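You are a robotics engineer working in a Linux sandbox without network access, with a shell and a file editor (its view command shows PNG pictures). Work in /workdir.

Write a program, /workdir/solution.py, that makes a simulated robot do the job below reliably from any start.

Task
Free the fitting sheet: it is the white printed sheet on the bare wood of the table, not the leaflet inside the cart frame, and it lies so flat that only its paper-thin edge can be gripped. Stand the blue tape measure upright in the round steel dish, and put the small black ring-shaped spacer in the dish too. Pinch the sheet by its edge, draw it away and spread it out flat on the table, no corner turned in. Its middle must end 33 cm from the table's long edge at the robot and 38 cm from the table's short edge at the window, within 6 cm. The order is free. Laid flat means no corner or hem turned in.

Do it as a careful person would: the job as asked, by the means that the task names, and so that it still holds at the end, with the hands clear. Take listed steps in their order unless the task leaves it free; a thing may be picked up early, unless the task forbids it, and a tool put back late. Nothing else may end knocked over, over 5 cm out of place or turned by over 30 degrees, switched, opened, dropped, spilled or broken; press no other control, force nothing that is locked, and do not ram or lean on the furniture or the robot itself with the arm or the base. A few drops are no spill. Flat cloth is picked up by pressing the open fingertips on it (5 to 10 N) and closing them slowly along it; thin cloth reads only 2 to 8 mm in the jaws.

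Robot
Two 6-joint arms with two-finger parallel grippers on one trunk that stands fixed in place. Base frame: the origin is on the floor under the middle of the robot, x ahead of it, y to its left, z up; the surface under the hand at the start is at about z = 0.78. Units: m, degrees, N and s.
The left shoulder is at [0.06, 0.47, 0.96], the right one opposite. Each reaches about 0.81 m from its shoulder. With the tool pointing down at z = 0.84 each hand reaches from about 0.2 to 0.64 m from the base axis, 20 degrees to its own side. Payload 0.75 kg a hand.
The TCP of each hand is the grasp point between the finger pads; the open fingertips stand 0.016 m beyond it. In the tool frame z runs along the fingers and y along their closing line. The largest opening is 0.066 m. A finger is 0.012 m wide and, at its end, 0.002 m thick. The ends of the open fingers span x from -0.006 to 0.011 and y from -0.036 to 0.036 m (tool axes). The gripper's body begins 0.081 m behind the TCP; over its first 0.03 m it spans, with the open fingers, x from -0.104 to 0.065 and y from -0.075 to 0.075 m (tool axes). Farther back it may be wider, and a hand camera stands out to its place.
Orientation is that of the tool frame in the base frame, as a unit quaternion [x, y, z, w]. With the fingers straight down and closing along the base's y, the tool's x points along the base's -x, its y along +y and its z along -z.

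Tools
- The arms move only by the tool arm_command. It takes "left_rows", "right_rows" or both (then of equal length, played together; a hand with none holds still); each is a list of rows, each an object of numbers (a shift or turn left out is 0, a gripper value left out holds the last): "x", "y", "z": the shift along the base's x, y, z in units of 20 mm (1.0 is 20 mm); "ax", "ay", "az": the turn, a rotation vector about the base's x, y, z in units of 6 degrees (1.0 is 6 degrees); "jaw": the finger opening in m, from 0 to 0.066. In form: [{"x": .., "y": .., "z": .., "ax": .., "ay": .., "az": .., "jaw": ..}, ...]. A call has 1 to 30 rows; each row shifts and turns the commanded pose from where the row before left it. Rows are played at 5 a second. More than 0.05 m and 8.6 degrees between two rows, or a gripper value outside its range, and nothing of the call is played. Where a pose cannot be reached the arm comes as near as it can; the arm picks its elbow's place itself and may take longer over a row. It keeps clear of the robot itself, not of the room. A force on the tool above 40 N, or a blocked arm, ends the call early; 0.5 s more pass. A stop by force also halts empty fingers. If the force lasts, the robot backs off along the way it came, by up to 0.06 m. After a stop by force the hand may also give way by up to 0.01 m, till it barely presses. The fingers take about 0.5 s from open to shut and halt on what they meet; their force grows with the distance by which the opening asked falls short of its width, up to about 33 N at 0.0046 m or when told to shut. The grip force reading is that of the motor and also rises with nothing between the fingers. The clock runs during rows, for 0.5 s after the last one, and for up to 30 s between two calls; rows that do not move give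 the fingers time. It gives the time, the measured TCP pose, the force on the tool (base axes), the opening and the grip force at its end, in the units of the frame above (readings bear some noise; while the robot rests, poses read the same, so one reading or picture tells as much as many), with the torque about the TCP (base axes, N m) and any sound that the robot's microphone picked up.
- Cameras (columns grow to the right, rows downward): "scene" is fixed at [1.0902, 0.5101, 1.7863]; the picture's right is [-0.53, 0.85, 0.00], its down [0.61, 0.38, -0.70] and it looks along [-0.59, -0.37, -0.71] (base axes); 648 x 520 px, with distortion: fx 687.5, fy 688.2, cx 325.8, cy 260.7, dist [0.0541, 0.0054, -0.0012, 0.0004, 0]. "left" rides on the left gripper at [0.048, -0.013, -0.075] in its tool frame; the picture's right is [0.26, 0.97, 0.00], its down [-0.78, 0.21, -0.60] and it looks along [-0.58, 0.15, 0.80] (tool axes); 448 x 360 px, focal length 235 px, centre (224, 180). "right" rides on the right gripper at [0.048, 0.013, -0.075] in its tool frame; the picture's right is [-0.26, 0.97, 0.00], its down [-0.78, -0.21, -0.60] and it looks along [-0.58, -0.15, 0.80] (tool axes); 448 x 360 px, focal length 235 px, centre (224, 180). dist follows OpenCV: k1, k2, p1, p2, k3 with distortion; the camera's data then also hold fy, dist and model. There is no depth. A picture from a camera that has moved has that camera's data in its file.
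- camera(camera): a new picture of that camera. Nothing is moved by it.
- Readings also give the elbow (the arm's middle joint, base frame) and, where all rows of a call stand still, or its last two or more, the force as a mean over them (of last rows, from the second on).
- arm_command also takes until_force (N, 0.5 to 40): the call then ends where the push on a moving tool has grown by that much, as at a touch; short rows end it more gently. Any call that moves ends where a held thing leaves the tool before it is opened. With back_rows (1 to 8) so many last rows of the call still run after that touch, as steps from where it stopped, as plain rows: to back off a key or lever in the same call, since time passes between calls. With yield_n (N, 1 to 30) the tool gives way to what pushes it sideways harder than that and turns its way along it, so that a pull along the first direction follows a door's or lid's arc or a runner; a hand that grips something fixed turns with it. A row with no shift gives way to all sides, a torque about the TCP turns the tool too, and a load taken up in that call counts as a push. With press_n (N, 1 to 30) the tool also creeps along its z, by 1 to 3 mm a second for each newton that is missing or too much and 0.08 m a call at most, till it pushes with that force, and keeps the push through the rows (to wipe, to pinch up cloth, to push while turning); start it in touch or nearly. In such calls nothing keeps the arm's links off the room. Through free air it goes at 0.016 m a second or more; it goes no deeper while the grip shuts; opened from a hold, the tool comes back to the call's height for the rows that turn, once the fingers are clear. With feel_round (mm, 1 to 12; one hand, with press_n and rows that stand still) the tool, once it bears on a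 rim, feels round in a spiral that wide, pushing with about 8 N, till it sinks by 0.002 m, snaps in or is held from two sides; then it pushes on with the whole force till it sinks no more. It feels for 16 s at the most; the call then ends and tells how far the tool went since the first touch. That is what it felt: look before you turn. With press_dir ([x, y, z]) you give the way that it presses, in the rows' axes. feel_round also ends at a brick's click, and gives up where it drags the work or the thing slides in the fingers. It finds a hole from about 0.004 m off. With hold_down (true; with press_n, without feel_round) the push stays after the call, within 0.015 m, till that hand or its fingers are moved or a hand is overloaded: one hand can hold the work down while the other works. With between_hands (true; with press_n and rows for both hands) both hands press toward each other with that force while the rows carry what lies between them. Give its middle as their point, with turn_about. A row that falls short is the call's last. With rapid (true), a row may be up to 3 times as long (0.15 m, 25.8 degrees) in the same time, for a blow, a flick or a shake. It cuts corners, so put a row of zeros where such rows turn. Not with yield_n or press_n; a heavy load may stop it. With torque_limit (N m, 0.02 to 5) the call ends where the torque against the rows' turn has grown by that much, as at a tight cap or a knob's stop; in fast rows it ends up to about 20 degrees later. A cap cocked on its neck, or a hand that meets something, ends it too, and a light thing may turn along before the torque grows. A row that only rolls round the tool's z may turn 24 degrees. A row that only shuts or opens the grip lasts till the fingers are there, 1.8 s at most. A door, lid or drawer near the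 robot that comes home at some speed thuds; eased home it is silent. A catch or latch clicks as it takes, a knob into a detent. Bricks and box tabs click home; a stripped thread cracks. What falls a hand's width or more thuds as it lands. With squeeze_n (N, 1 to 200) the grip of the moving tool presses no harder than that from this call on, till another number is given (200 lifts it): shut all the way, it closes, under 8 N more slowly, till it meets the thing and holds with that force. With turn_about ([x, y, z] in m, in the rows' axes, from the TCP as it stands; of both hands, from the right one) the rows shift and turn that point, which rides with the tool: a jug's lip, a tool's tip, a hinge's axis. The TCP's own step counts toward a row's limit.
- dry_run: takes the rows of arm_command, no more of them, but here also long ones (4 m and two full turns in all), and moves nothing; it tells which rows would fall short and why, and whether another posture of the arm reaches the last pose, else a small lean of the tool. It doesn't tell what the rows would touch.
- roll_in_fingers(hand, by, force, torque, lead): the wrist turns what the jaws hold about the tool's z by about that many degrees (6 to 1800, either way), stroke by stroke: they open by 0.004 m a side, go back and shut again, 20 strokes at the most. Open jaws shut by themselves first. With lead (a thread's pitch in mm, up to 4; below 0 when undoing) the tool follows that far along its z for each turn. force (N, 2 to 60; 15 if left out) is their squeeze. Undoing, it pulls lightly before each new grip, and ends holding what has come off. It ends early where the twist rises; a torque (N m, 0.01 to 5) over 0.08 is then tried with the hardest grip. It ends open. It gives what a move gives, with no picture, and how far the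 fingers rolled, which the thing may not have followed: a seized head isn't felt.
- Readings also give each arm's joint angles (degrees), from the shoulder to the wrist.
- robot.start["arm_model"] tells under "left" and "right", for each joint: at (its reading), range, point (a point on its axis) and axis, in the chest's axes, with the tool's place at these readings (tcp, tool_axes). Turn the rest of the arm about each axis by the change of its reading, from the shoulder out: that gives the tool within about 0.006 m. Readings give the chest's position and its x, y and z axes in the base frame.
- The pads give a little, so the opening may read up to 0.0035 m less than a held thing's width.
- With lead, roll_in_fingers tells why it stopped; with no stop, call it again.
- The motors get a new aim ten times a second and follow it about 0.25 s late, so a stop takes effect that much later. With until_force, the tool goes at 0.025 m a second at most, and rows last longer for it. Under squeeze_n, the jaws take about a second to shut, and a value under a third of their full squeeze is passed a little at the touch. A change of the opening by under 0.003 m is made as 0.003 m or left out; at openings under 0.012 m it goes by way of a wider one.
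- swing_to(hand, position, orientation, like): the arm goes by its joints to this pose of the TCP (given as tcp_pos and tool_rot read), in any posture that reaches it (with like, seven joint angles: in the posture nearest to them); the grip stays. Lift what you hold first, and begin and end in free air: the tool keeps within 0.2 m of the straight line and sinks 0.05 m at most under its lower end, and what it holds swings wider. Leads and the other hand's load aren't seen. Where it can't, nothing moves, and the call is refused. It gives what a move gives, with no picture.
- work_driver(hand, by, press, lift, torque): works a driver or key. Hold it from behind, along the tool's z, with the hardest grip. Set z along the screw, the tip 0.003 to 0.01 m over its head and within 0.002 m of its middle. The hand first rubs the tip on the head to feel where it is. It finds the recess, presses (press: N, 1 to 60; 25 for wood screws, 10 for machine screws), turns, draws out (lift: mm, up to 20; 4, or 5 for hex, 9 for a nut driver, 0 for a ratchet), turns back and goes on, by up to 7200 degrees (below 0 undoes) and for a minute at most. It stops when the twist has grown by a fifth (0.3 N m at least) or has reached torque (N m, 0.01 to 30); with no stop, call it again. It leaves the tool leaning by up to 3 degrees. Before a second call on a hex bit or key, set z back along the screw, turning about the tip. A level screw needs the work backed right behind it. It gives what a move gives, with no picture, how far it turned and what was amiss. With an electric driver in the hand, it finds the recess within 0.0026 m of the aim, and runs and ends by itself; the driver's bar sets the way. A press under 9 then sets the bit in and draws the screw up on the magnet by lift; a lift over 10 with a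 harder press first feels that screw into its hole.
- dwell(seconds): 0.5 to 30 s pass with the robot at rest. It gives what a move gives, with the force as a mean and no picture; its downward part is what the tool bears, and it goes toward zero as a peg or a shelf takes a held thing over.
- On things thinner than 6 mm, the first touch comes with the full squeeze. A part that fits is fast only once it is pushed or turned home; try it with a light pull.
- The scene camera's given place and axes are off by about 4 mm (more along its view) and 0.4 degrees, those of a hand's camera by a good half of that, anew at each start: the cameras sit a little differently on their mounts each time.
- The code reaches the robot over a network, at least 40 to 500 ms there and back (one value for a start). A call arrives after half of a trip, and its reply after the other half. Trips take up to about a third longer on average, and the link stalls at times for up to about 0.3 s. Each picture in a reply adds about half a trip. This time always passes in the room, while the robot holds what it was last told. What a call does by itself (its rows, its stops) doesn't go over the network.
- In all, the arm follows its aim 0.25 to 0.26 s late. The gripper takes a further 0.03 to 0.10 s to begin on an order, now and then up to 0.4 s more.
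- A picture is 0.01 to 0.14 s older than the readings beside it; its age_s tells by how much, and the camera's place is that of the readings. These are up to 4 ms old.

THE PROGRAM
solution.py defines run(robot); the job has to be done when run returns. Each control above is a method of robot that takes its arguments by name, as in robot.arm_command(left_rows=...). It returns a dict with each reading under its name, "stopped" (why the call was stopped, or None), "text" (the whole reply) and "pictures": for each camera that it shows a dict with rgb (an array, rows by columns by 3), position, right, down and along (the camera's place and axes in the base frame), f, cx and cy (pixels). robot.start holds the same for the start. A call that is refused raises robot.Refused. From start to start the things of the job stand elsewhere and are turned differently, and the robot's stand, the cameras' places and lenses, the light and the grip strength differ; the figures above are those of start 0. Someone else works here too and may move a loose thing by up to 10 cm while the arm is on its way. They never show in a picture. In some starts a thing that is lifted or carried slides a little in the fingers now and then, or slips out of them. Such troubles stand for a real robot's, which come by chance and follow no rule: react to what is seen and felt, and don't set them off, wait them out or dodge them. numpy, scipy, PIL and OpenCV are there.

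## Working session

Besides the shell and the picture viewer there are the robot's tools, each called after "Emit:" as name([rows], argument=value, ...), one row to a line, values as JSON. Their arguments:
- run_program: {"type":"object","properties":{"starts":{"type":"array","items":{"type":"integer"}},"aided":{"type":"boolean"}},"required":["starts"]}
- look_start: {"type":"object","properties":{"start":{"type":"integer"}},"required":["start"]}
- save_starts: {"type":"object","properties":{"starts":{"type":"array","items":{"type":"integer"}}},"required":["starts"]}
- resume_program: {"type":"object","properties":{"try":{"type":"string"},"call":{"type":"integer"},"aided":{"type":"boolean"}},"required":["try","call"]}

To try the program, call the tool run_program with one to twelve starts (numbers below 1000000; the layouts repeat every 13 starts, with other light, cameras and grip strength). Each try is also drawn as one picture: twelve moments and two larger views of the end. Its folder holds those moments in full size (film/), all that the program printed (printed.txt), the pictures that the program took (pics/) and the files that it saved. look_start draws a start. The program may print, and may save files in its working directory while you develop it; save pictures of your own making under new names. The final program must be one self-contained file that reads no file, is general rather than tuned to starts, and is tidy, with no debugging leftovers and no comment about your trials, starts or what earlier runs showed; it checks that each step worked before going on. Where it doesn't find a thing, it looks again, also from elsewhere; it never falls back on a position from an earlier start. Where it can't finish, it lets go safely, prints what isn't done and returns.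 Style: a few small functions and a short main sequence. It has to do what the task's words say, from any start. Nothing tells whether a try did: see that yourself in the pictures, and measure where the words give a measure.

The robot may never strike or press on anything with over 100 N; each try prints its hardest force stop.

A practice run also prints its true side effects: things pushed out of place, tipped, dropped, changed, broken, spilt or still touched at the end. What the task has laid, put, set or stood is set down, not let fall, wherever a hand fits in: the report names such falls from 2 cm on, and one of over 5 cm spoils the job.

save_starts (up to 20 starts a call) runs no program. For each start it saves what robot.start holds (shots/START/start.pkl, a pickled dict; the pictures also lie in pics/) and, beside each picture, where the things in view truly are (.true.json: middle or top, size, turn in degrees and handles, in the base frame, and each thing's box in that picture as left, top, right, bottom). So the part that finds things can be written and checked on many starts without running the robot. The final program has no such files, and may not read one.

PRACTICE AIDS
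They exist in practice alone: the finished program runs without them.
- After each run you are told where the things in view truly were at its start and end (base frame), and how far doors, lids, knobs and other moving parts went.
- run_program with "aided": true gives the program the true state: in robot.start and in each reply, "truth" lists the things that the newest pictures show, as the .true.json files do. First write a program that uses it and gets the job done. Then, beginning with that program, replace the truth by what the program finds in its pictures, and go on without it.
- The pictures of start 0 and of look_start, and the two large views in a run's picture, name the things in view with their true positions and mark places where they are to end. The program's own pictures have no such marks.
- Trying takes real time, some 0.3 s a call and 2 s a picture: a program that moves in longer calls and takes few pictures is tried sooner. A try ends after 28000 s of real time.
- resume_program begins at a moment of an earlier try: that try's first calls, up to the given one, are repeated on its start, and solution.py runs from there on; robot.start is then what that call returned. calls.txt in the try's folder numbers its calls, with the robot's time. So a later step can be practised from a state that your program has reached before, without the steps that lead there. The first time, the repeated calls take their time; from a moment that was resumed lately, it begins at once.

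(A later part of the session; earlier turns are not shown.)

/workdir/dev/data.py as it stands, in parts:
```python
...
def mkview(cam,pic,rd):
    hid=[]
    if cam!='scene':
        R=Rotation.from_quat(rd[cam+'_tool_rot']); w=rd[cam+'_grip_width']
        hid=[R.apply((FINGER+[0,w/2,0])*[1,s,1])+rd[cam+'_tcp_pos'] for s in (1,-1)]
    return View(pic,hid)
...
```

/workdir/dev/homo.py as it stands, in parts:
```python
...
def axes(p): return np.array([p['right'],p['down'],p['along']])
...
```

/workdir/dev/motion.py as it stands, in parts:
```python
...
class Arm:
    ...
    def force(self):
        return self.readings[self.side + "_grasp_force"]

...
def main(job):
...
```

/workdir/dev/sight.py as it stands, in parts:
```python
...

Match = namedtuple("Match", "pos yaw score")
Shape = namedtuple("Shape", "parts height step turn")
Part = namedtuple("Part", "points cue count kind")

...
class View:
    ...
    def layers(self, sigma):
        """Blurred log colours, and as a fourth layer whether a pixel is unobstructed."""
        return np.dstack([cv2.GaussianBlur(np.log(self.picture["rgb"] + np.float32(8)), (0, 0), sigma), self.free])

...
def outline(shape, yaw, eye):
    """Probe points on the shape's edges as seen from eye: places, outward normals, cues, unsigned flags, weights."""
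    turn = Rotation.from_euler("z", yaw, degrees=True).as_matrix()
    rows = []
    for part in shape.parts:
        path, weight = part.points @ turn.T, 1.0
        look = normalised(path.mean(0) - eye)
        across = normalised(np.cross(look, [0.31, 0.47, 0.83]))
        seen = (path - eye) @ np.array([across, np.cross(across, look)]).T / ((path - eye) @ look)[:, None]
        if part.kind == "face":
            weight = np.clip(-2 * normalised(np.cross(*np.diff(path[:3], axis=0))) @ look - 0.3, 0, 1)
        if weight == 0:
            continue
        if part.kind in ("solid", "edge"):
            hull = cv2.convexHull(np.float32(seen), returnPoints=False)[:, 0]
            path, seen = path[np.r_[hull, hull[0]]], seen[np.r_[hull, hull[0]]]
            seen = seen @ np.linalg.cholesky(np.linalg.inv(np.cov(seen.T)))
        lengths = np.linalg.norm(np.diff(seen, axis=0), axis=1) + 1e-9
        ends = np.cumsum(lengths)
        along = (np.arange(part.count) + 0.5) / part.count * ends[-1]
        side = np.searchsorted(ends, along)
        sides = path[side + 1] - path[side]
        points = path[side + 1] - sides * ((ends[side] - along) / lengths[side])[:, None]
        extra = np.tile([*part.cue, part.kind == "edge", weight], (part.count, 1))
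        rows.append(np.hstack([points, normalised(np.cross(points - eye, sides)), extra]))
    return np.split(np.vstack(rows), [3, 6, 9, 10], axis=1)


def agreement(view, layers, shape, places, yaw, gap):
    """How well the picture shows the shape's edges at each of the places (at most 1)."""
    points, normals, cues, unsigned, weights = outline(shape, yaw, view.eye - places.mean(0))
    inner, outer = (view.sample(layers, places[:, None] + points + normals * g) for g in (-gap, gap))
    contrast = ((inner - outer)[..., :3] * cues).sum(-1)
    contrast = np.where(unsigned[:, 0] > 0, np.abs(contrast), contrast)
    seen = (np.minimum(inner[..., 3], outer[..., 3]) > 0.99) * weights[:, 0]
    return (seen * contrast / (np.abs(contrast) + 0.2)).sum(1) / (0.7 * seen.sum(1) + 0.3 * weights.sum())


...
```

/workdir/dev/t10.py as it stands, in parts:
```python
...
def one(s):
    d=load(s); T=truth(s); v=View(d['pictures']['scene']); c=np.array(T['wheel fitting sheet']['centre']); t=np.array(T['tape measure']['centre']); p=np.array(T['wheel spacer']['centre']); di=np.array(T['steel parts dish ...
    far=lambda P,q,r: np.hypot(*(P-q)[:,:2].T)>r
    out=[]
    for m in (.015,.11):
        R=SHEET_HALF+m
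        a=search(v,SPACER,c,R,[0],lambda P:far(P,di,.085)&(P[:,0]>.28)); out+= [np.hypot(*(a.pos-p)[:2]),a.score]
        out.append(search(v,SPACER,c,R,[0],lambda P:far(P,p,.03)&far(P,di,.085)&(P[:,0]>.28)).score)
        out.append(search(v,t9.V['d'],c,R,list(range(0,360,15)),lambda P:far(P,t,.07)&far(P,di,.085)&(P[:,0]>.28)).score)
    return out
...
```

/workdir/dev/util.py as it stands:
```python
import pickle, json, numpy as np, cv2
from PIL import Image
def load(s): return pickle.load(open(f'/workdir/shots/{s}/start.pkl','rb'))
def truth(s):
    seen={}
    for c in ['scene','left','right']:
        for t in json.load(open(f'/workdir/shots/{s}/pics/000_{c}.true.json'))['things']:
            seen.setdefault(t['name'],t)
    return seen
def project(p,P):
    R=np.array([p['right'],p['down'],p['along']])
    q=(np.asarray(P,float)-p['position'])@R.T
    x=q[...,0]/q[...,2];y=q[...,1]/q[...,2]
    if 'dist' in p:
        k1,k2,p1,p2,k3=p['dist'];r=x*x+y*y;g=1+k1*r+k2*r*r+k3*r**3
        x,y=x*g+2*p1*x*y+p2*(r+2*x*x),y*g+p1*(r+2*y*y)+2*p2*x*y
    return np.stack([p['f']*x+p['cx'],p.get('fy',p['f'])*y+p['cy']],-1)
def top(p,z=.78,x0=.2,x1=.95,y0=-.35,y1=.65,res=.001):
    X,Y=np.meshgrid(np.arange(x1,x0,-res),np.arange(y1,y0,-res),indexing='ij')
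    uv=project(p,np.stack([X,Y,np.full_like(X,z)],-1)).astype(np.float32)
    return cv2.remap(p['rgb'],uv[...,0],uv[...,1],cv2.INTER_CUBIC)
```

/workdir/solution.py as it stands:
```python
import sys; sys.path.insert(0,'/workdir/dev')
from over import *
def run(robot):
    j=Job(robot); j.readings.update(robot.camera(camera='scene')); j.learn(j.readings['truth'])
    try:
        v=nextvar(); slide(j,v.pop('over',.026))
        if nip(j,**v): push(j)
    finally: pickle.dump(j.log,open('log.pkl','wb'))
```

```bash
cd /workdir; cat > dev/main.py <<'E'
"""Puts the tape measure and the spacer in the dish, then draws the fitting sheet to its place.

Things are found by matching their outlines in the pictures: roughly with the fixed camera, and
exactly with the camera of the hand that is about to touch them. Units: m and degrees, base frame.
"""
from collections import namedtuple

import cv2
import numpy as np
from scipy.spatial.transform import Rotation

TABLE, DISH_FLOOR, DISH_RIM = 0.78, 0.802, 0.83
SHEET_HALF = np.array([0.108, 0.142])
GOAL = np.array([0.33, -0.38, 0.0])  # the sheet's middle, from the table's corner at the robot and the window
TOLERANCE = 0.06
SHORT_OF_GOAL = np.array([-0.034, 0.008, 0.0])  # keeps the sheet off the cart parts and the cardboard
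OVERHANG = 0.04
OPEN, LEAN, REACH = 0.066, 20.0, 0.565
UP = np.array([0.0, 0.0, 1.0])
DOWN = Rotation.from_quat([0, 1, 0, 0])
FINGER = np.array([(0.012, -0.001, 0.018), (-0.002, -0.001, 0.018), (0.011, 0.005, 0.017), (0.02, -0.001, -0.05),
                   (-0.028, -0.001, -0.05), (0.028, 0.04, -0.04), (-0.02, 0.05, -0.05)])


# Geometry

def wrap(angle, period=360.0):
    return (angle + period / 2) % period - period / 2


def unit(heading):
    return np.array([np.cos(np.radians(heading)), np.sin(np.radians(heading)), 0.0])


def bearing(vector):
    return np.degrees(np.arctan2(vector[1], vector[0]))


def turned(points, yaw):
    return Rotation.from_euler("z", yaw, degrees=True).apply(points)


def at_height(point, z):
    return np.array([point[0], point[1], z])


def apart(a, b):
    return np.linalg.norm((a - b)[..., :2], axis=-1)


def normalised(vectors):
    return vectors / (np.linalg.norm(vectors, axis=-1, keepdims=True) + 1e-12)


def grid(centre, reach, step):
    counts = np.ceil(np.broadcast_to(reach, 2) / step - 1e-6)
    x, y = np.meshgrid(*(np.arange(-n, n + 1) * step for n in counts))
    return centre + np.stack([x.ravel(), y.ravel(), 0 * x.ravel()], 1)


def attitude(angles):
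    """Tool orientation for (heading, forward lean, roll), counted from straight down."""
    return Rotation.from_euler("ZYX", np.multiply(angles, [1, -1, 1]), degrees=True) * DOWN


# What things look like

# A part is a run of edges across which a mix of the log colours (cue) is higher inside than outside:
# the silhouette of a "solid", the same of either sign ("edge"), an open "line", or a line on a "face".
Part = namedtuple("Part", "points cue count kind")
Shape = namedtuple("Shape", "parts step turn enough")
Match = namedtuple("Match", "pos yaw score")
Thing = namedtuple("Thing", "name shape shape_in_dish width grip_height hover dish_offset dish_heading")
LIGHT, BLUE, STEEL, PAPER, WOOD = np.array([(1 / 3,) * 3, (-2.5, -1, 3.5), (-2, 0, 2), (-0.5, 0, 1.5), (2, 0, -1.5)])


def ring(radius, z):
    return np.array([radius * unit(a) + z * UP for a in range(0, 360, 15)])


def flat(*corners):
    return np.array([(x, y, 0.0) for x, y in corners])


def upright_arc(radius, y, z, angles):
    return np.array([(radius * c, y, z + radius * s) for c, s, _ in map(unit, angles)])


def tape_parts():
    """The standing case's silhouette, its blue side panels and its blue lock button."""
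    body = np.vstack([upright_arc(0.036, y, 0.03, range(0, 181, 15)) for y in (-0.014, 0.014)]
                     + [upright_arc(0.0278, y, 0.0342, range(0, 360, 15)) for y in (-0.016, 0.016)]
                     + [flat(*((x, y) for x in (-0.036, 0.036) for y in (-0.014, 0.014)))])
    panels = [upright_arc(0.0278, 0.016 * side, 0.0342, middle + side * np.linspace(60, -60, 7))
              for side in (-1, 1) for middle in (0, 180)]
    button = [(0.027 + 0.0065 * c, 0.005 * s, 0.058 - 0.0063 * c) for c, s, _ in map(unit, range(0, 361, 30))]
    return ([Part(body, -LIGHT, 24, "solid"), Part(body, LIGHT, 24, "edge")]
            + [Part(panel, BLUE, 14, "face") for panel in panels] + [Part(np.array(button), BLUE, 12, "face")])


TUBE = np.vstack([ring(0.012, 0), ring(0.012, 0.022)])
SHEET = Shape([Part(flat(*(SHEET_HALF * [[1, 1], [-1, 1], [-1, -1], [1, -1]])), PAPER, 60, "solid")], 0.012, 5, 0.5)
SHEET_CORNER = Shape([Part(flat((0.055, 0), (0, 0), (0, -0.055)), PAPER, 40, "line")], 0.005, 7, 0.5)
TABLE_CORNER = Shape([Part(flat((0.15, 0), (0, 0), (0, -0.22)), WOOD, 60, "line")], 0.008, 4, 0.5)
DISH = Shape([Part(ring(0.073, 0.05), STEEL, 48, "solid"), Part(ring(0.075, 0.05), LIGHT, 48, "edge")], 0.006, 360, 0.4)
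TAPE = Thing("tape measure", Shape(tape_parts(), 0.005, 15, 0.5), Shape(tape_parts()[2:], 0.004, 12, 0.35),
             0.032, 0.045, 0.075, 0.012, 90)
SPACER = Thing("spacer", Shape([Part(TUBE, -LIGHT, 24, "solid"), Part(ring(0.008, 0.022), -LIGHT, 8, "solid")], 0.004, 360, 0.65),
               Shape([Part(TUBE, 2 * LIGHT, 20, "edge"), Part(ring(0.007, 0.022), -2 * LIGHT, 20, "solid")], 0.003, 360, 0.65),
               0.024, 0.025, 0.05, -0.033, 0)


# Seeing

class View:
    """A picture together with its camera and the solids that hide parts of it."""

    def __init__(self, picture, hiding=()):
        self.picture = picture
        self.eye = np.array(picture["position"])
        self.axes = np.array([picture[k] for k in ("right", "down", "along")])
        self.free = np.ones(picture["rgb"].shape[:2], np.float32)
        for solid in hiding:
            cv2.fillConvexPoly(self.free, cv2.convexHull(np.int32(np.stack(self.project(solid), -1))), 0)

    def project(self, points):
        x, y, depth = np.moveaxis((points - self.eye) @ self.axes.T, -1, 0)
        depth = np.maximum(depth, 0.005)
        x, y = np.clip(x / depth, -5, 5), np.clip(y / depth, -5, 5)
        k1, k2 = self.picture.get("dist", (0, 0))[:2]
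        r2 = np.minimum(x * x + y * y, 1)
        gain, f = 1 + k1 * r2 + k2 * r2 * r2, self.picture["f"]
        return f * x * gain + self.picture["cx"], self.picture.get("fy", f) * y * gain + self.picture["cy"]

    def layers(self, sigma):
        """Blurred log colours, and as a fourth layer whether a pixel is unobstructed."""
        return np.dstack([cv2.GaussianBlur(np.log(self.picture["rgb"] + np.float32(8)), (0, 0), sigma), self.free])

    def sample(self, layers, points):
        u, v = self.project(points)
        return cv2.remap(layers, np.float32(u), np.float32(v), cv2.INTER_LINEAR)


def outline(shape, yaw, eye):
    """Probe points on the shape's edges as seen from eye: places, outward normals, cues, unsigned flags, weights."""
    rows = []
    for part in shape.parts:
        path, weight = turned(part.points, yaw), 1.0
        look = normalised(path.mean(0) - eye)
        across = normalised(np.cross(look, [0.31, 0.47, 0.83]))
        seen = (path - eye) @ np.array([across, np.cross(across, look)]).T / ((path - eye) @ look)[:, None]
        if part.kind == "face":
            weight = np.clip(-2 * normalised(np.cross(*np.diff(path[:3], axis=0))) @ look - 0.3, 1e-3, 1)
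        if part.kind in ("solid", "edge"):
            hull = cv2.convexHull(np.float32(seen), returnPoints=False)[:, 0]
            path, seen = path[np.r_[hull, hull[0]]], seen[np.r_[hull, hull[0]]]
            seen = seen @ np.linalg.cholesky(np.linalg.inv(np.cov(seen.T)))
        lengths = np.linalg.norm(np.diff(seen, axis=0), axis=1) + 1e-9
        ends = np.cumsum(lengths)
        along = (np.arange(part.count) + 0.5) / part.count * ends[-1]
        side = np.searchsorted(ends, along)
        sides = path[side + 1] - path[side]
        points = path[side + 1] - sides * ((ends[side] - along) / lengths[side])[:, None]
        extra = np.tile([*part.cue, part.kind == "edge", weight], (part.count, 1))
        rows.append(np.hstack([points, normalised(np.cross(points - eye, sides)), extra]))
    return np.split(np.vstack(rows), [3, 6, 9, 10], axis=1)


def agreement(view, layers, shape, places, yaw, gap):
    """How well the picture shows the shape's edges at each of the places (at most 1)."""
    points, normals, cues, unsigned, weights = outline(shape, yaw, view.eye - places.mean(0))
    inner, outer = (view.sample(layers, places[:, None] + points + normals * g) for g in (-gap, gap))
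    contrast = ((inner - outer)[..., :3] * cues).sum(-1)
    contrast = np.where(unsigned[:, 0] > 0, np.abs(contrast), contrast)
    seen = (np.minimum(inner[..., 3], outer[..., 3]) > 0.99) * weights[:, 0]
    return (seen * contrast / (np.abs(contrast) + 0.2)).sum(1) / (0.7 * seen.sum(1) + 0.3 * weights.sum())


def coarse_peaks(view, shape, places, yaws, distance):
    layers = view.layers(max(0.35 * shape.step * view.picture["f"] / distance, 0.6))
    scores = np.zeros((len(places), len(yaws)))
    tiles = np.unique(np.round((places - places.mean(0)) / (0.25 * distance)), axis=0, return_inverse=True)[1].ravel()
    for tile in range(tiles.max() + 1):
        for k, yaw in enumerate(yaws):
            scores[tiles == tile, k] = agreement(view, layers, shape, places[tiles == tile], yaw, shape.step)
    peaks = []
    for index in np.argsort(-scores.ravel())[:400]:
        place, yaw = places[index // len(yaws)], yaws[index % len(yaws)]
        if all(apart(place, p.pos) > 2.5 * shape.step or abs(yaw - p.yaw) > 1.5 * shape.turn for p in peaks):
            peaks.append(Match(place, yaw, 0))
    return peaks[:10]


def best_match(view, shape, places, yaws):
    """A coarse sweep over the places and yaws, then ever finer steps round its peaks."""
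    distance = np.linalg.norm(places.mean(0) - view.eye)
    pixel = distance / view.picture["f"]
    peaks = coarse_peaks(view, shape, places, yaws, distance)
    step, turn = shape.step, shape.turn
    while step > 0.0004:
        step, turn = step / 2, turn / 2
        gap = max(1.5 * step, 1.8 * pixel, shape.step / 3)
        layers = view.layers(0.35 * gap / pixel)
        for k, peak in enumerate(peaks):
            near = grid(peak.pos, 2 * step, step)
            turns = peak.yaw + turn * (np.arange(-1, 2) if shape.turn < 360 else np.zeros(1))
            scores = np.array([agreement(view, layers, shape, near, yaw, gap) for yaw in turns])
            row, column = np.unravel_index(scores.argmax(), scores.shape)
            peaks[k] = Match(near[column], turns[row], scores.max())
        peaks = sorted(peaks, key=lambda p: -p.score)[:max(len(peaks) // 2, 1)]
    return peaks[0]


def search(view, shape, centre, reach, yaw=0.0, swing=180.0, avoid=()):
    """The shape within reach of centre and swing of yaw, outside the (place, radius) discs to avoid, or None."""
    places = grid(centre, reach, shape.step)
    for place, radius in avoid:
        places = places[apart(places, place) > radius]
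    steps = swing // shape.turn
    match = best_match(view, shape, places, yaw + shape.turn * np.arange(-steps, steps + 1))
    return match if match.score > shape.enough else None


# Moving

class Arm:
    def __init__(self, robot, side, readings):
        self.robot, self.side, self.readings = robot, side, readings
        sign = 1 if side == "left" else -1
        self.shoulder = np.array([0.06, 0.47 * sign, 0.96])
        self.rest = np.array([0.16, 0.19 * sign, 1.05]), (-70.0 * sign, 0, 0)
        self.ahead = -45.0 * sign

    @property
    def pos(self):
        return np.array(self.readings[self.side + "_tcp_pos"])

    @property
    def rotation(self):
        return Rotation.from_quat(self.readings[self.side + "_tool_rot"])

    @property
    def angles(self):
        return self.unwound((self.rotation * DOWN.inv()).as_euler("ZYX", degrees=True) * [1, -1, 1])

    @property
    def width(self):
        return self.readings[self.side + "_grip_width"]

    @property
    def holding(self):
        return self.width > 0.012 and self.readings[self.side + "_grasp_force"] > 8

    def unwound(self, angles):
        return np.array([self.ahead + wrap(angles[0] - self.ahead), angles[1], angles[2]])

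    def reaches(self, pos, angles, limit=REACH):
        return np.linalg.norm(pos - 0.2 * attitude(angles).apply(UP) - self.shoulder) < limit

    def view(self, held=None):
        hiding = [self.pos + self.rotation.apply((FINGER + [0, self.width / 2, 0]) * [1, side, 1]) for side in (1, -1)]
        if held:
            hiding.append(self.pos - UP * held.grip_height + 1.2 * turned(held.shape.parts[0].points, self.angles[0]))
        return View(self.robot.camera(camera=self.side)["pictures"][self.side], hiding)

    def play(self, rows, **options):
        self.readings.update(self.robot.arm_command(**{self.side + "_rows": rows}, **options))
        return self.readings["stopped"]

    def glide(self, pos, angles, step):
        shift, start, end = pos - self.pos, self.angles, self.unwound(angles)
        count = int(np.clip(np.ceil(max(np.linalg.norm(shift) / step, np.linalg.norm(end - start) / 7)), 1, 30))
        path = attitude(np.linspace(start, end, count + 1))
        turns = (path[1:] * path[:-1].inv()).as_rotvec(degrees=True)
        keys = ("x", "y", "z", "ax", "ay", "az")
        return self.play([dict(zip(keys, map(float, (*shift / count / 0.02, *turn / 6)))) for turn in turns])

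    def move(self, pos, angles=None, step=0.03, within=0.004, tries=4):
        """Goes to the pose, and again while the soft joints leave the hand off it."""
        angles = self.unwound(self.angles if angles is None else angles)
        for _ in range(tries):
            if np.linalg.norm(pos - self.pos) < within and np.abs(angles - self.angles).max() < 500 * within:
                break
            self.glide(pos, angles, step)

    def jaw(self, width):
        self.play([{"jaw": width}, {}])

    def press(self, newtons):
        self.play([{"x": 0.0}] * 10, press_n=newtons, press_dir=[0, 0, -1])

    def rise(self):
        if self.pos[2] < TABLE + 0.13:
            self.move(at_height(self.pos, TABLE + 0.15), within=0.015)

    def travel(self, pos, angles):
        self.rise()
        self.move(at_height(pos, max(pos[2], TABLE + 0.15)), angles, step=0.04, within=0.02)
        self.move(pos, angles)

    def release(self, width=OPEN):
        self.jaw(width)
        self.move(self.pos - 0.06 * self.rotation.apply(UP), step=0.015, within=0.015, tries=2)

    def park(self):
        if np.linalg.norm(self.pos - self.rest[0]) > 0.04:
            self.rise()
            self.move(*self.rest, step=0.04, within=0.03)


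class Job:
    """The two arms, and where the sheet and the dish were last seen."""

    def __init__(self, robot):
        self.robot = robot
        readings = dict(robot.start)
        self.arms = self.right, self.left = Arm(robot, "right", readings), Arm(robot, "left", readings)
        self.sheet = self.dish = None

    def view(self):
        return View(self.robot.camera(camera="scene")["pictures"]["scene"])

    def park(self):
        for arm in self.arms:
            arm.park()

    def look_around(self, centre):
        """Ever more pictures of a place: from the fixed camera, then from either hand."""
        self.park()
        yield self.view()
        for arm in sorted(self.arms, key=lambda a: apart(a.shoulder, centre)):
            heading = bearing(centre - arm.shoulder)
            for back in (0.12, 0.02, 0.22):
                pose = at_height(centre - unit(heading) * back, TABLE + 0.22), (heading, 0, 0)
                if arm.reaches(*pose):
                    self.arms[arm is self.right].park()
                    arm.travel(*pose)
                    yield arm.view()

    def find(self, shape, centre, reach, **limits):
        matches = (search(view, shape, centre, reach, **limits) for view in self.look_around(centre))
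        return next(filter(None, matches), None)


# The tape measure and the spacer

def sightings(job, thing):
    """Ever more places where the thing seems to stand: on the sheet, else round it."""
    avoid = [(job.dish.pos, 0.085)]
    for view in job.look_around(job.sheet.pos):
        for margin in (0.015, 0.11):
            match = search(view, thing.shape, job.sheet.pos, SHEET_HALF + margin, avoid=avoid)
            if match:
                yield match


def grip_pose(arm, thing, match, lean):
    radial = bearing(match.pos - arm.shoulder)
    heading = radial + wrap(match.yaw - radial, 180) if thing is TAPE else radial
    return match.pos + UP * thing.grip_height - unit(heading) * 0.002, np.array([heading, lean, 0])


def choose_grip(job, thing, match):
    """The arm and lean that reach the thing, by preference the right arm, as only that reaches the dish."""
    for lean in (LEAN, LEAN + 10, LEAN + 20):
        for arm in job.arms:
            if arm.reaches(*grip_pose(arm, thing, match, lean)):
                return arm, lean
    return None


def hover(arm, thing, match, lean):
    """Brings the open hand over the thing till its own camera agrees on where it stands."""
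    arm.jaw(OPEN)
    for _ in range(4):
        pos, angles = grip_pose(arm, thing, match, lean)
        if not arm.reaches(pos, angles, REACH + 0.025):
            return None
        arm.travel(pos - attitude(angles).apply(UP) * thing.hover - unit(angles[0]) * thing.hover / 4, angles)
        before, match = match, search(arm.view(), thing.shape, match.pos, 0.04)
        if not match or apart(match.pos, before.pos) < 0.012 and abs(wrap(match.yaw - before.yaw, 180)) < 10:
            return match
    return None


def grasp(arm, thing, match, lean):
    pos, angles = grip_pose(arm, thing, match, lean)
    back = -attitude(angles).apply(UP)
    arm.move(pos + back * thing.hover * 0.7, angles, within=0.003)
    arm.move(pos + back * 0.012, angles, step=0.012, tries=2)
    arm.move(pos, angles, step=0.008, within=0.003, tries=2)
    arm.jaw(0.0)
    return arm.holding and abs(arm.width - thing.width) < 0.008


def carry(arm, pos, angles):
    """Moves in short legs, and tells whether the thing is still in the fingers."""
    start, end = np.r_[arm.pos, arm.angles], np.r_[pos, arm.unwound(angles)]
    legs = int(np.ceil(max(apart(start, end) / 0.06, abs(end[3] - start[3]) / 45, 1)))
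    for pose in np.linspace(start, end, legs + 1)[1:]:
        arm.move(pose[:3], pose[3:], step=0.02, within=0.006, tries=3)
        if not arm.holding:
            return False
    return True


def set_down(arm, pos, angles):
    arm.move(at_height(pos, arm.pos[2]), angles, within=0.003)
    arm.move(pos + UP * 0.012, angles, step=0.01, within=0.003, tries=3)
    arm.press(3)


def pass_on(job, arm, thing, lean, others):
    """Stands the held thing on a free spot of the sheet that the right arm reaches."""
    def merit(spot):
        match = Match(spot, 90, 0)
        reached = arm.reaches(*grip_pose(arm, thing, match, lean)) + job.right.reaches(*grip_pose(job.right, thing, match, LEAN))
        return 1.0 * reached + min([0.075] + [apart(spot, other) for other in others]) - 0.1 * apart(spot, job.right.shoulder)

    spot = max(grid(job.sheet.pos, SHEET_HALF - 0.04, 0.01), key=merit)
    pos, angles = grip_pose(arm, thing, Match(spot, 90, 0), lean)
    way = np.linspace(arm.pos, pos, 20)
    lift = UP * (0.04 if any(apart(way, other).min() < 0.06 for other in others) else 0.022)
    if carry(arm, arm.pos + lift, arm.angles) and carry(arm, pos + lift, angles):
        set_down(arm, pos, angles)


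def put_in_dish(job, thing):
    """Sets the thing that the right hand holds down in the dish, and returns where."""
    arm, angles = job.right, (thing.dish_heading, LEAN, 0)
    high = DISH_RIM + 0.016 + thing.grip_height
    if not carry(arm, at_height(arm.pos, high), arm.angles):
        return None
    dish = job.dish
    for _ in range(4):
        spot = at_height(dish.pos + unit(0) * thing.dish_offset, DISH_FLOOR)
        if not carry(arm, at_height(spot, high), angles):
            return None
        before, dish = dish, search(arm.view(thing), DISH, dish.pos, 0.03) or search(job.view(), DISH, dish.pos, 0.12) or dish
        if apart(dish.pos, before.pos) < 0.006:
            break
    spot = at_height(dish.pos + unit(0) * thing.dish_offset, DISH_FLOOR)
    set_down(arm, spot + UP * thing.grip_height, angles)
    return spot


def seen_in_dish(job, thing):
    arm = job.right
    for heading in (0, 35):
        arm.travel(at_height(job.dish.pos - unit(heading) * 0.03, TABLE + 0.15), (heading, 0, 0))
        view = arm.view()
        dish = search(view, DISH, job.dish.pos, 0.04)
        if dish and search(view, thing.shape_in_dish, at_height(dish.pos + unit(0) * thing.dish_offset, DISH_FLOOR), 0.015):
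            return True
    return False


def pick_up(job, thing):
    """Grips the thing; returns the arm and its lean, or None if the thing is nowhere to be had."""
    for match in sightings(job, thing):
        grip = choose_grip(job, thing, match)
        if grip:
            arm, lean = grip
            job.arms[arm is job.right].park()
            match = hover(arm, thing, match, lean)
            if match:
                return arm, lean, grasp(arm, thing, match, lean)
    return None


def stow(job, thing, waiting):
    for _ in range(8):
        job.dish = job.find(DISH, job.dish.pos, 0.12) or job.dish
        others = [match.pos for match in (next(sightings(job, other), None) for other in waiting) if match]
        grip = pick_up(job, thing)
        if not grip:
            return seen_in_dish(job, thing)
        arm, lean, held = grip
        spot = None
        if held and arm is job.right and lean == LEAN:
            spot = put_in_dish(job, thing)
        elif held:
            pass_on(job, arm, thing, lean, others)
        arm.release(thing.width + 0.022)
        if spot is not None and seen_in_dish(job, thing):
            return True
    return False


# The sheet

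def near_corner(sheet):
    """The sheet's corner towards the robot and the window."""
    return sheet.pos + turned([-SHEET_HALF[0], SHEET_HALF[1], 0], sheet.yaw)


def find_table_corner(job):
    """The table's corner at the robot and the window, measured from the sheet's corner within one picture."""
    corner = near_corner(job.sheet)
    for along, height in ((0.13, 0.21), (0.17, 0.27), (0.09, 0.27)):
        job.left.travel(corner + [0.05, along, height], (0, -20, 0))
        view = job.left.view()
        paper = search(view, SHEET_CORNER, corner, 0.06, job.sheet.yaw, 14)
        table = search(view, TABLE_CORNER, corner + [0, 0.24, 0], np.array([0.1, 0.16]), 0, 12)
        if paper and table:
            return corner + turned(table.pos - paper.pos, -table.yaw)
    return None


def slide_sheet(arm, sheet, way, edge):
    """Slides the sheet along x under the shut fingertips."""
    spot = sheet.pos - unit(sheet.yaw) * (SHEET_HALF[0] - 0.055)
    spot[0] = max(spot[0], edge + 0.03 - min(way, 0))
    arm.jaw(0.0)
    arm.travel(spot + UP * 0.035, (-90, 0, 0))
    arm.press(5)
    end = arm.pos[0] + way
    for _ in range(4):
        rest = np.clip(end - arm.pos[0], -0.16, 0.16)
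        if abs(rest) < 0.004:
            break
        count = int(abs(rest) / 0.006) + 1
        arm.play([{"x": float(rest / count / 0.02)}] * count + [{"x": 0.0}], press_n=5)
    arm.move(at_height(arm.pos, TABLE + 0.06), within=0.01, tries=2)


def pinch_corner(arm, sheet):
    """Puts one finger under the overhanging corner and shuts the hand on the sheet's two faces."""
    angles, opening = np.array([sheet.yaw + 26, 0, -32]), 0.06
    tool = attitude(angles)

    def place(corner, gap, depth):
        lower_tip = corner + turned([0.008, gap, 0], angles[0]) + tool.apply(UP) * depth
        return lower_tip - tool.apply([0, opening / 2, 0.016])

    corner = near_corner(sheet)
    arm.jaw(opening)
    arm.travel(place(corner, 0.013, -0.022), angles)
    for depth in (-0.015, 0.021):
        seen = search(arm.view(), SHEET_CORNER, corner, 0.035, sheet.yaw, 14)
        if not seen:
            return False
        corner = seen.pos
        arm.move(place(corner, 0.013, depth), angles, step=0.008, within=0.002)
    seen = search(arm.view(), SHEET_CORNER, corner, 0.01, sheet.yaw, 14)
    arm.move(place(seen.pos if seen else corner, -0.003, 0.021), angles, step=0.005, within=0.002)
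    arm.view()
    for width, rise in ((0.04, 0.004), (0.024, 0.01), (0.012, 0.01), (0.0, 0.008)):
        widths = np.linspace(arm.width, width, max(int((arm.width - width) / 0.0035), 1) + 1)[1:]
        if arm.play([{"jaw": float(w), "z": rise / len(widths) / 0.02} for w in widths] + [{}]):
            arm.jaw(width)
    arm.view()
    return arm.width > 0.0005


def draw_sheet(job, aim):
    """Leads the pinched sheet to the aim, low over the table, steering by the fixed camera."""
    arm, sheet = job.left, job.sheet
    angles, height = arm.angles, TABLE + 0.034
    arm.move(at_height(arm.pos, height), angles, step=0.008, tries=2)
    for legs in (4, 3, 2, 1):
        sheet = search(job.view(), SHEET, sheet.pos, 0.05, sheet.yaw, 20) or sheet
        turn = np.clip(4 - sheet.yaw, -7, 7)
        centre = arm.pos + turned(sheet.pos - arm.pos, turn)
        shift = (aim + [0, 0.008, 0] - centre) / legs
        angles[0] += turn
        arm.move(at_height(arm.pos + shift, height), angles, step=0.012, within=0.005, tries=2)
        sheet = Match(at_height(centre + shift, TABLE), sheet.yaw + turn, 0)
        if arm.width < 0.0005:
            break
    arm.move(at_height(arm.pos, TABLE + 0.026), angles, step=0.005, within=0.003, tries=2)
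    job.sheet = sheet


def lies_flat(job):
    """Whether all four corners show where those of the spread sheet belong."""
    view, sheet = job.view(), job.sheet
    corners = [(sheet.pos + turned([*SHEET_HALF * signs, 0], sheet.yaw), sheet.yaw + 90 * k)
               for k, signs in enumerate(([-1, 1], [-1, -1], [1, -1], [1, 1]))]
    return all([search(view, SHEET_CORNER, pos, 0.005, yaw, 0) for pos, yaw in corners])


def lay_sheet(job):
    job.sheet = job.find(SHEET, job.sheet.pos, 0.12, swing=40)
    corner = find_table_corner(job) if job.sheet else None
    if corner is None:
        return False
    arm, goal, drawn = job.left, corner + GOAL, False
    for _ in range(10):
        job.sheet = job.find(SHEET, job.sheet.pos, 0.2, swing=45)
        if not job.sheet:
            return False
        if drawn and apart(job.sheet.pos, goal) < TOLERANCE - 0.01:
            return lies_flat(job)
        way = corner[0] - OVERHANG - near_corner(job.sheet)[0]
        if abs(way) > 0.01:
            slide_sheet(arm, job.sheet, way + 0.005, corner[0])
            continue
        drawn = pinch_corner(arm, job.sheet)
        if drawn:
            draw_sheet(job, goal + SHORT_OF_GOAL)
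        arm.jaw(0.02)
        arm.move(arm.pos - 0.04 * arm.rotation.apply(UP), step=0.008, within=0.008, tries=2)
    return False


def let_go(arm):
    """Sets down whatever the hand still holds, and takes the hand away."""
    if arm.holding:
        for _ in range(2):
            arm.press(3)
        arm.release()
    arm.park()


def work(job, to_do):
    front = np.array([0.47, 0.0, TABLE])
    job.sheet = job.find(SHEET, front + [0, 0.15, 0], np.array([0.17, 0.25]), swing=30)
    job.dish = job.find(DISH, front - [0, 0.1, 0], np.array([0.2, 0.25]))
    if not (job.sheet and job.dish):
        return
    seen = {thing.name: next(sightings(job, thing), job.sheet) for thing in (TAPE, SPACER)}
    things = sorted((TAPE, SPACER), key=lambda thing: apart(seen[thing.name].pos, job.right.shoulder))
    for k, thing in enumerate(things):
        if stow(job, thing, things[k + 1:]):
            del to_do[thing.name]
    if lay_sheet(job):
        del to_do["sheet"]


def run(robot):
    job = Job(robot)
    to_do = {TAPE.name: "standing in the dish", SPACER.name: "in the dish", "sheet": "flat at its place"}
    try:
        work(job, to_do)
    except robot.Refused as refusal:
        print("A move was refused:", refusal)
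    for arm in job.arms:
        let_go(arm)
    for name, state in to_do.items():
        print(f"Not done: the {name} is not seen {state}.")
E
cat > dev/suffix.py <<'E'


# ---- development logging ----
import pickle as _pk, sys as _sys
_L = dict(views=[], finds=[], events=[]); _S = {'truth': {}, 'robot': None, 'rd': {}}
_NAMES = {id(v): k for k, v in list(globals().items()) if isinstance(v, Shape)}
for _t in [v for v in list(globals().values()) if isinstance(v, Thing)]:
    _NAMES[id(_t.shape)] = _t.name; _NAMES[id(_t.shape_in_dish)] = _t.name + '@dish'
class _Robot:
    def __init__(s, r): s._r = r
    def __getattr__(s, k):
        f = getattr(s._r, k)
        if k in ('start', 'Refused'): return f
        def g(**a):
            r = f(**a); _S['n'] = _S.get('n', 0) + 1
            for t in r.get('truth') or []: _S['truth'][t['name']] = t
            _S['rd'].update({q: v for q, v in r.items() if q.startswith(('left', 'right', 'time'))})
            if r.get('stopped'): _ev('STOP', r['stopped'][-60:])
            return r
        return g
def _ev(*a): _L['events'].append((_S.get('n', 0), _S['rd'].get('time', 0), *a))
_vi = View.__init__
def _view(s, picture, hiding=()):
    _vi(s, picture, hiding); s.index = len(_L['views'])
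    _L['views'].append(dict(picture=picture, hiding=list(hiding), truth=dict(_S['truth']), rd=dict(_S['rd']), call=_S.get('n', 0), by=_sys._getframe(2).f_code.co_name))
View.__init__ = _view
_bm = best_match
def best_match(view, shape, places, yaws):
    m = _bm(view, shape, places, yaws); name = _NAMES.get(id(shape), '?')
    _L['finds'].append((view.index, name, tuple(m), places.mean(0)))
    _ev('see', view.index, name, np.round(m.pos[:2], 3).tolist(), round(float(m.yaw)), round(float(m.score), 2), '' if m.score > shape.enough else 'NO')
    return m
def _trace(name):
    f = globals()[name]
    def g(*a, **k):
        _ev('>' + name, *[x.side if isinstance(x, Arm) else x.name for x in a if isinstance(x, (Arm, Thing))])
        r = f(*a, **k); arm = next((x for x in a if isinstance(x, Arm)), None)
        _ev('<' + name, np.round(r, 3).tolist() if isinstance(r, np.ndarray) else bool(r) if r is not None else None, *([np.round(arm.pos, 3).tolist(), arm.width] if arm else []))
        return r
    globals()[name] = g
for _n in 'stow hover grasp set_down pass_on put_in_dish seen_in_dish find_table_corner slide_sheet pinch_corner draw_sheet lies_flat stand_up'.split():
    if _n in globals(): _trace(_n)
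_run = run
def run(robot):
    try: (globals().get('_test') or _run)(_Robot(robot))
    finally:
        _pk.dump(_L, open('log.pkl', 'wb'))
        open('events.txt', 'w').write('\n'.join('%d %.0f ' % e[:2] + ' '.join(map(str, e[2:])) for e in _L['events']) + '\n')
        print(' '.join(e[2][1:4] + {True: '+', False: '-', None: ''}.get(e[3] if not isinstance(e[3], list) else True) for e in _L['events'] if e[2][0] == '<'), 'stops', sum(e[2] == 'STOP' for e in _L['events']))
E
cat > dev/build.sh <<'E'
#!/bin/bash
cd /workdir; cat dev/main.py dev/suffix.py $@ > solution.py; python3 -c "import solution"
E
chmod +x dev/build.sh; dev/build.sh; python3 - <<'E'
import sys; sys.path.insert(0,'/workdir/dev')
from util import *
import main as M, time
for s in range(6):
    d=load(s); T=truth(s); v=M.View(d['pictures']['scene']); t0=time.time()
    sh=M.search(v,M.SHEET,np.array([.47,.15,.78]),np.array([.17,.25]),swing=30); di=M.search(v,M.DISH,np.array([.47,-.1,.78]),np.array([.2,.25]))
    print(sh,di); 
    for th in (M.TAPE,M.SPACER): print('  ',M.search(v,th.shape,sh.pos,M.SHEET_HALF+.015,avoid=[(di.pos,.085)]))
    print(time.time()-t0)
E
```

```text
Match(pos=array([0.414125, 0.1395  , 0.78    ]), yaw=np.float64(4.21875), score=np.float64(0.8697097737437207)) Match(pos=array([ 0.381875, -0.134125,  0.78    ]), yaw=np.float64(0.0), score=np.float64(0.6267859294762075))
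   Match(pos=array([0.445375 , 0.1041875, 0.78     ]), yaw=np.float64(-140.625), score=np.float64(0.7358330857826034))
   Match(pos=array([0.370375, 0.06425 , 0.78    ]), yaw=np.float64(0.0), score=np.float64(0.8351728159991982))
2.13976788520813
Match(pos=array([0.419375, 0.128625, 0.78    ]), yaw=np.float64(3.59375), score=np.float64(0.8634161067944952)) Match(pos=array([ 0.383375, -0.146125,  0.78    ]), yaw=np.float64(0.0), score=np.float64(0.7217019547800564))
   Match(pos=array([0.4065625, 0.078625 , 0.78     ]), yaw=np.float64(-144.375), score=np.float64(0.7908078676250145))
   Match(pos=array([0.488125, 0.150875, 0.78    ]), yaw=np.float64(0.0), score=np.float64(0.8451515620113786))
2.2089476585388184
Match(pos=array([0.41075 , 0.136875, 0.78    ]), yaw=np.float64(5.15625), score=np.float64(0.7707826113762409)) Match(pos=array([ 0.37625 , -0.142375,  0.78    ]), yaw=np.float64(0.0), score=np.float64(0.6883485957824639))
   Match(pos=array([0.3660625, 0.1384375, 0.78     ]), yaw=np.float64(-12.1875), score=np.float64(0.7378653317688297))
   Match(pos=array([0.51325 , 0.082875, 0.78    ]), yaw=np.float64(0.0), score=np.float64(0.8781185321547645))
2.113734483718872
Match(pos=array([0.415625, 0.0885  , 0.78    ]), yaw=np.float64(4.53125), score=np.float64(0.8976617990510611)) Match(pos=array([ 0.383   , -0.184375,  0.78    ]), yaw=np.float64(0.0), score=np.float64(0.6289933873086206))
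   Match(pos=array([0.3696875, 0.2085   , 0.78     ]), yaw=np.float64(-193.125), score=np.float64(0.7608520146823621))
   Match(pos=array([0.479875, 0.038   , 0.78    ]), yaw=np.float64(0.0), score=np.float64(0.8912262200704193))
2.189188241958618
Match(pos=array([0.415625, 0.18825 , 0.78    ]), yaw=np.float64(3.59375), score=np.float64(0.746439605106057)) Match(pos=array([ 0.381875, -0.088   ,  0.78    ]), yaw=np.float64(0.0), score=np.float64(0.5956267653290974))
   Match(pos=array([0.48625 , 0.213875, 0.78    ]), yaw=np.float64(75.0), score=np.float64(0.8085876806981215))
   Match(pos=array([0.472875, 0.06575 , 0.78    ]), yaw=np.float64(0.0), score=np.float64(0.897101694077482))
2.010601758956909
Match(pos=array([0.417875, 0.137625, 0.78    ]), yaw=np.float64(4.0625), score=np.float64(0.8511045925550964)) Match(pos=array([ 0.382625, -0.13375 ,  0.78    ]), yaw=np.float64(0.0), score=np.float64(0.719247079526861))
   Match(pos=array([0.33475  , 0.2360625, 0.78     ]), yaw=np.float64(9.375), score=np.float64(0.7173389023645067))
   Match(pos=array([0.482125, 0.008375, 0.78    ]), yaw=np.float64(0.0), score=np.float64(0.7479033387992258))
2.1693458557128906
```

Emit:
run_program(starts=[1,4,11], aided=true)

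```text
start 1: the program ran to its end; ended at 219 s after 181 calls; force stops 0; side effects: none; picture: runs/052_start1/film.png
truly, at the start (base frame, m): tape measure middle [0.402, 0.086, 0.814], turned -147.0 degrees; parts dish top [0.38, -0.14, 0.802], turned 90.0 degrees; wheel spacer middle [0.484, 0.159, 0.791], turned -96.0 degrees; wheel fitting sheet middle [0.415, 0.135, 0.78], its own corners [[0.533, 0.001, 0.78], [0.513, 0.284, 0.78], [0.297, 0.269, 0.78], [0.317, -0.014, 0.78]], 100% lying open; assembly table right end top [0.61, 0.14, 0.78], turned 90.0 degrees; steel parts dish middle [0.38, -0.14, 0.809], turned 90.0 degrees; lock nut middle [0.512, -0.218, 0.849], turned 90.0 degrees
truly, at the end (base frame, m): tape measure middle [0.401, -0.138, 0.836], turned 88.0 degrees; parts dish top [0.38, -0.14, 0.802], turned 90.0 degrees; wheel spacer middle [0.353, -0.141, 0.813], turned -177.0 degrees; wheel fitting sheet middle [0.589, 0.15, 0.782], its own corners [[0.701, 0.012, 0.78], [0.691, 0.296, 0.78], [0.482, 0.284, 0.806], [0.485, 0.005, 0.786]], 100% lying open; assembly table right end top [0.61, 0.14, 0.78], turned 90.0 degrees; steel parts dish middle [0.38, -0.14, 0.809], turned 90.0 degrees; lock nut middle [0.512, -0.218, 0.849], turned 90.0 degrees
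hov+ gra+ set pas hov+ gra+ set put+ see+ sto+ hov+ gra+ set pas hov+ gra+ set put+ see+ sto+ fin+ sli pin+ dra lie+ stops 0

start 4: the program ran to its end; ended at 726 s after 516 calls; force stops 0; side effects: none; picture: runs/052_start4/film.png
truly, at the start (base frame, m): tape measure middle [0.485, 0.204, 0.814], turned 78.0 degrees; parts dish top [0.38, -0.09, 0.802], turned 90.0 degrees; wheel spacer middle [0.473, 0.061, 0.791], turned 145.0 degrees; wheel fitting sheet middle [0.415, 0.185, 0.78], its own corners [[0.533, 0.051, 0.78], [0.513, 0.334, 0.78], [0.297, 0.319, 0.78], [0.317, 0.036, 0.78]], 100% lying open; assembly table right end top [0.61, 0.19, 0.78], turned 90.0 degrees; steel parts dish middle [0.38, -0.09, 0.809], turned 90.0 degrees; lock nut middle [0.512, -0.168, 0.849], turned 90.0 degrees
truly, at the end (base frame, m): tape measure middle [0.342, 0.097, 0.814], turned 90.0 degrees; parts dish top [0.38, -0.09, 0.802], turned 90.0 degrees; wheel spacer middle [0.349, -0.093, 0.813], turned 80.0 degrees; wheel fitting sheet middle [0.415, 0.174, 0.78], its own corners [[0.522, 0.031, 0.78], [0.524, 0.315, 0.78], [0.308, 0.317, 0.78], [0.306, 0.033, 0.78]], 100% lying open; assembly table right end top [0.61, 0.19, 0.78], turned 90.0 degrees; steel parts dish middle [0.38, -0.09, 0.809], turned 90.0 degrees; lock nut middle [0.512, -0.168, 0.849], turned 90.0 degrees
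Not done: the tape measure is not seen standing in the dish.
Not done: the sheet is not seen flat at its place.
hov+ gra+ set pas hov+ gra+ set put+ see+ sto+ hov+ gra+ set pas hov+ gra+ set pas hov+ gra+ set pas hov+ gra+ set pas hov+ gra+ set pas hov hov+ gra+ set pas hov hov hov hov+ gra- hov hov+ gra+ set pas sto- fin+ sli sli sli sli sli sli sli sli sli sli stops 0

start 11: the program ran to its end; ended at 239 s after 186 calls; force stops 0; side effects: none; picture: runs/052_start11/film.png
truly, at the start (base frame, m): tape measure middle [0.435, 0.221, 0.814], turned 177.0 degrees; parts dish top [0.38, -0.14, 0.802], turned 90.0 degrees; wheel spacer middle [0.332, 0.072, 0.791], turned 63.0 degrees; wheel fitting sheet middle [0.415, 0.135, 0.78], its own corners [[0.533, 0.001, 0.78], [0.513, 0.284, 0.78], [0.297, 0.269, 0.78], [0.317, -0.014, 0.78]], 100% lying open; assembly table right end top [0.61, 0.14, 0.78], turned 90.0 degrees; steel parts dish middle [0.38, -0.14, 0.809], turned 90.0 degrees; lock nut middle [0.513, -0.218, 0.849], turned 90.0 degrees
truly, at the end (base frame, m): tape measure middle [0.398, -0.133, 0.836], turned 91.0 degrees; wheel fitting sheet middle [0.58, 0.139, 0.781], its own corners [[0.712, 0.018, 0.78], [0.661, 0.298, 0.787], [0.45, 0.26, 0.782], [0.499, -0.02, 0.78]], 100% lying open; assembly table right end top [0.61, 0.14, 0.78], turned 90.0 degrees; steel parts dish middle [0.38, -0.14, 0.809], turned 90.0 degrees; lock nut middle [0.513, -0.218, 0.849], turned 90.0 degrees
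hov+ gra+ set put+ see+ sto+ hov+ gra+ set pas hov+ gra+ put hov+ gra+ set put+ see+ sto+ fin+ sli pin+ dra lie+ stops 1
```

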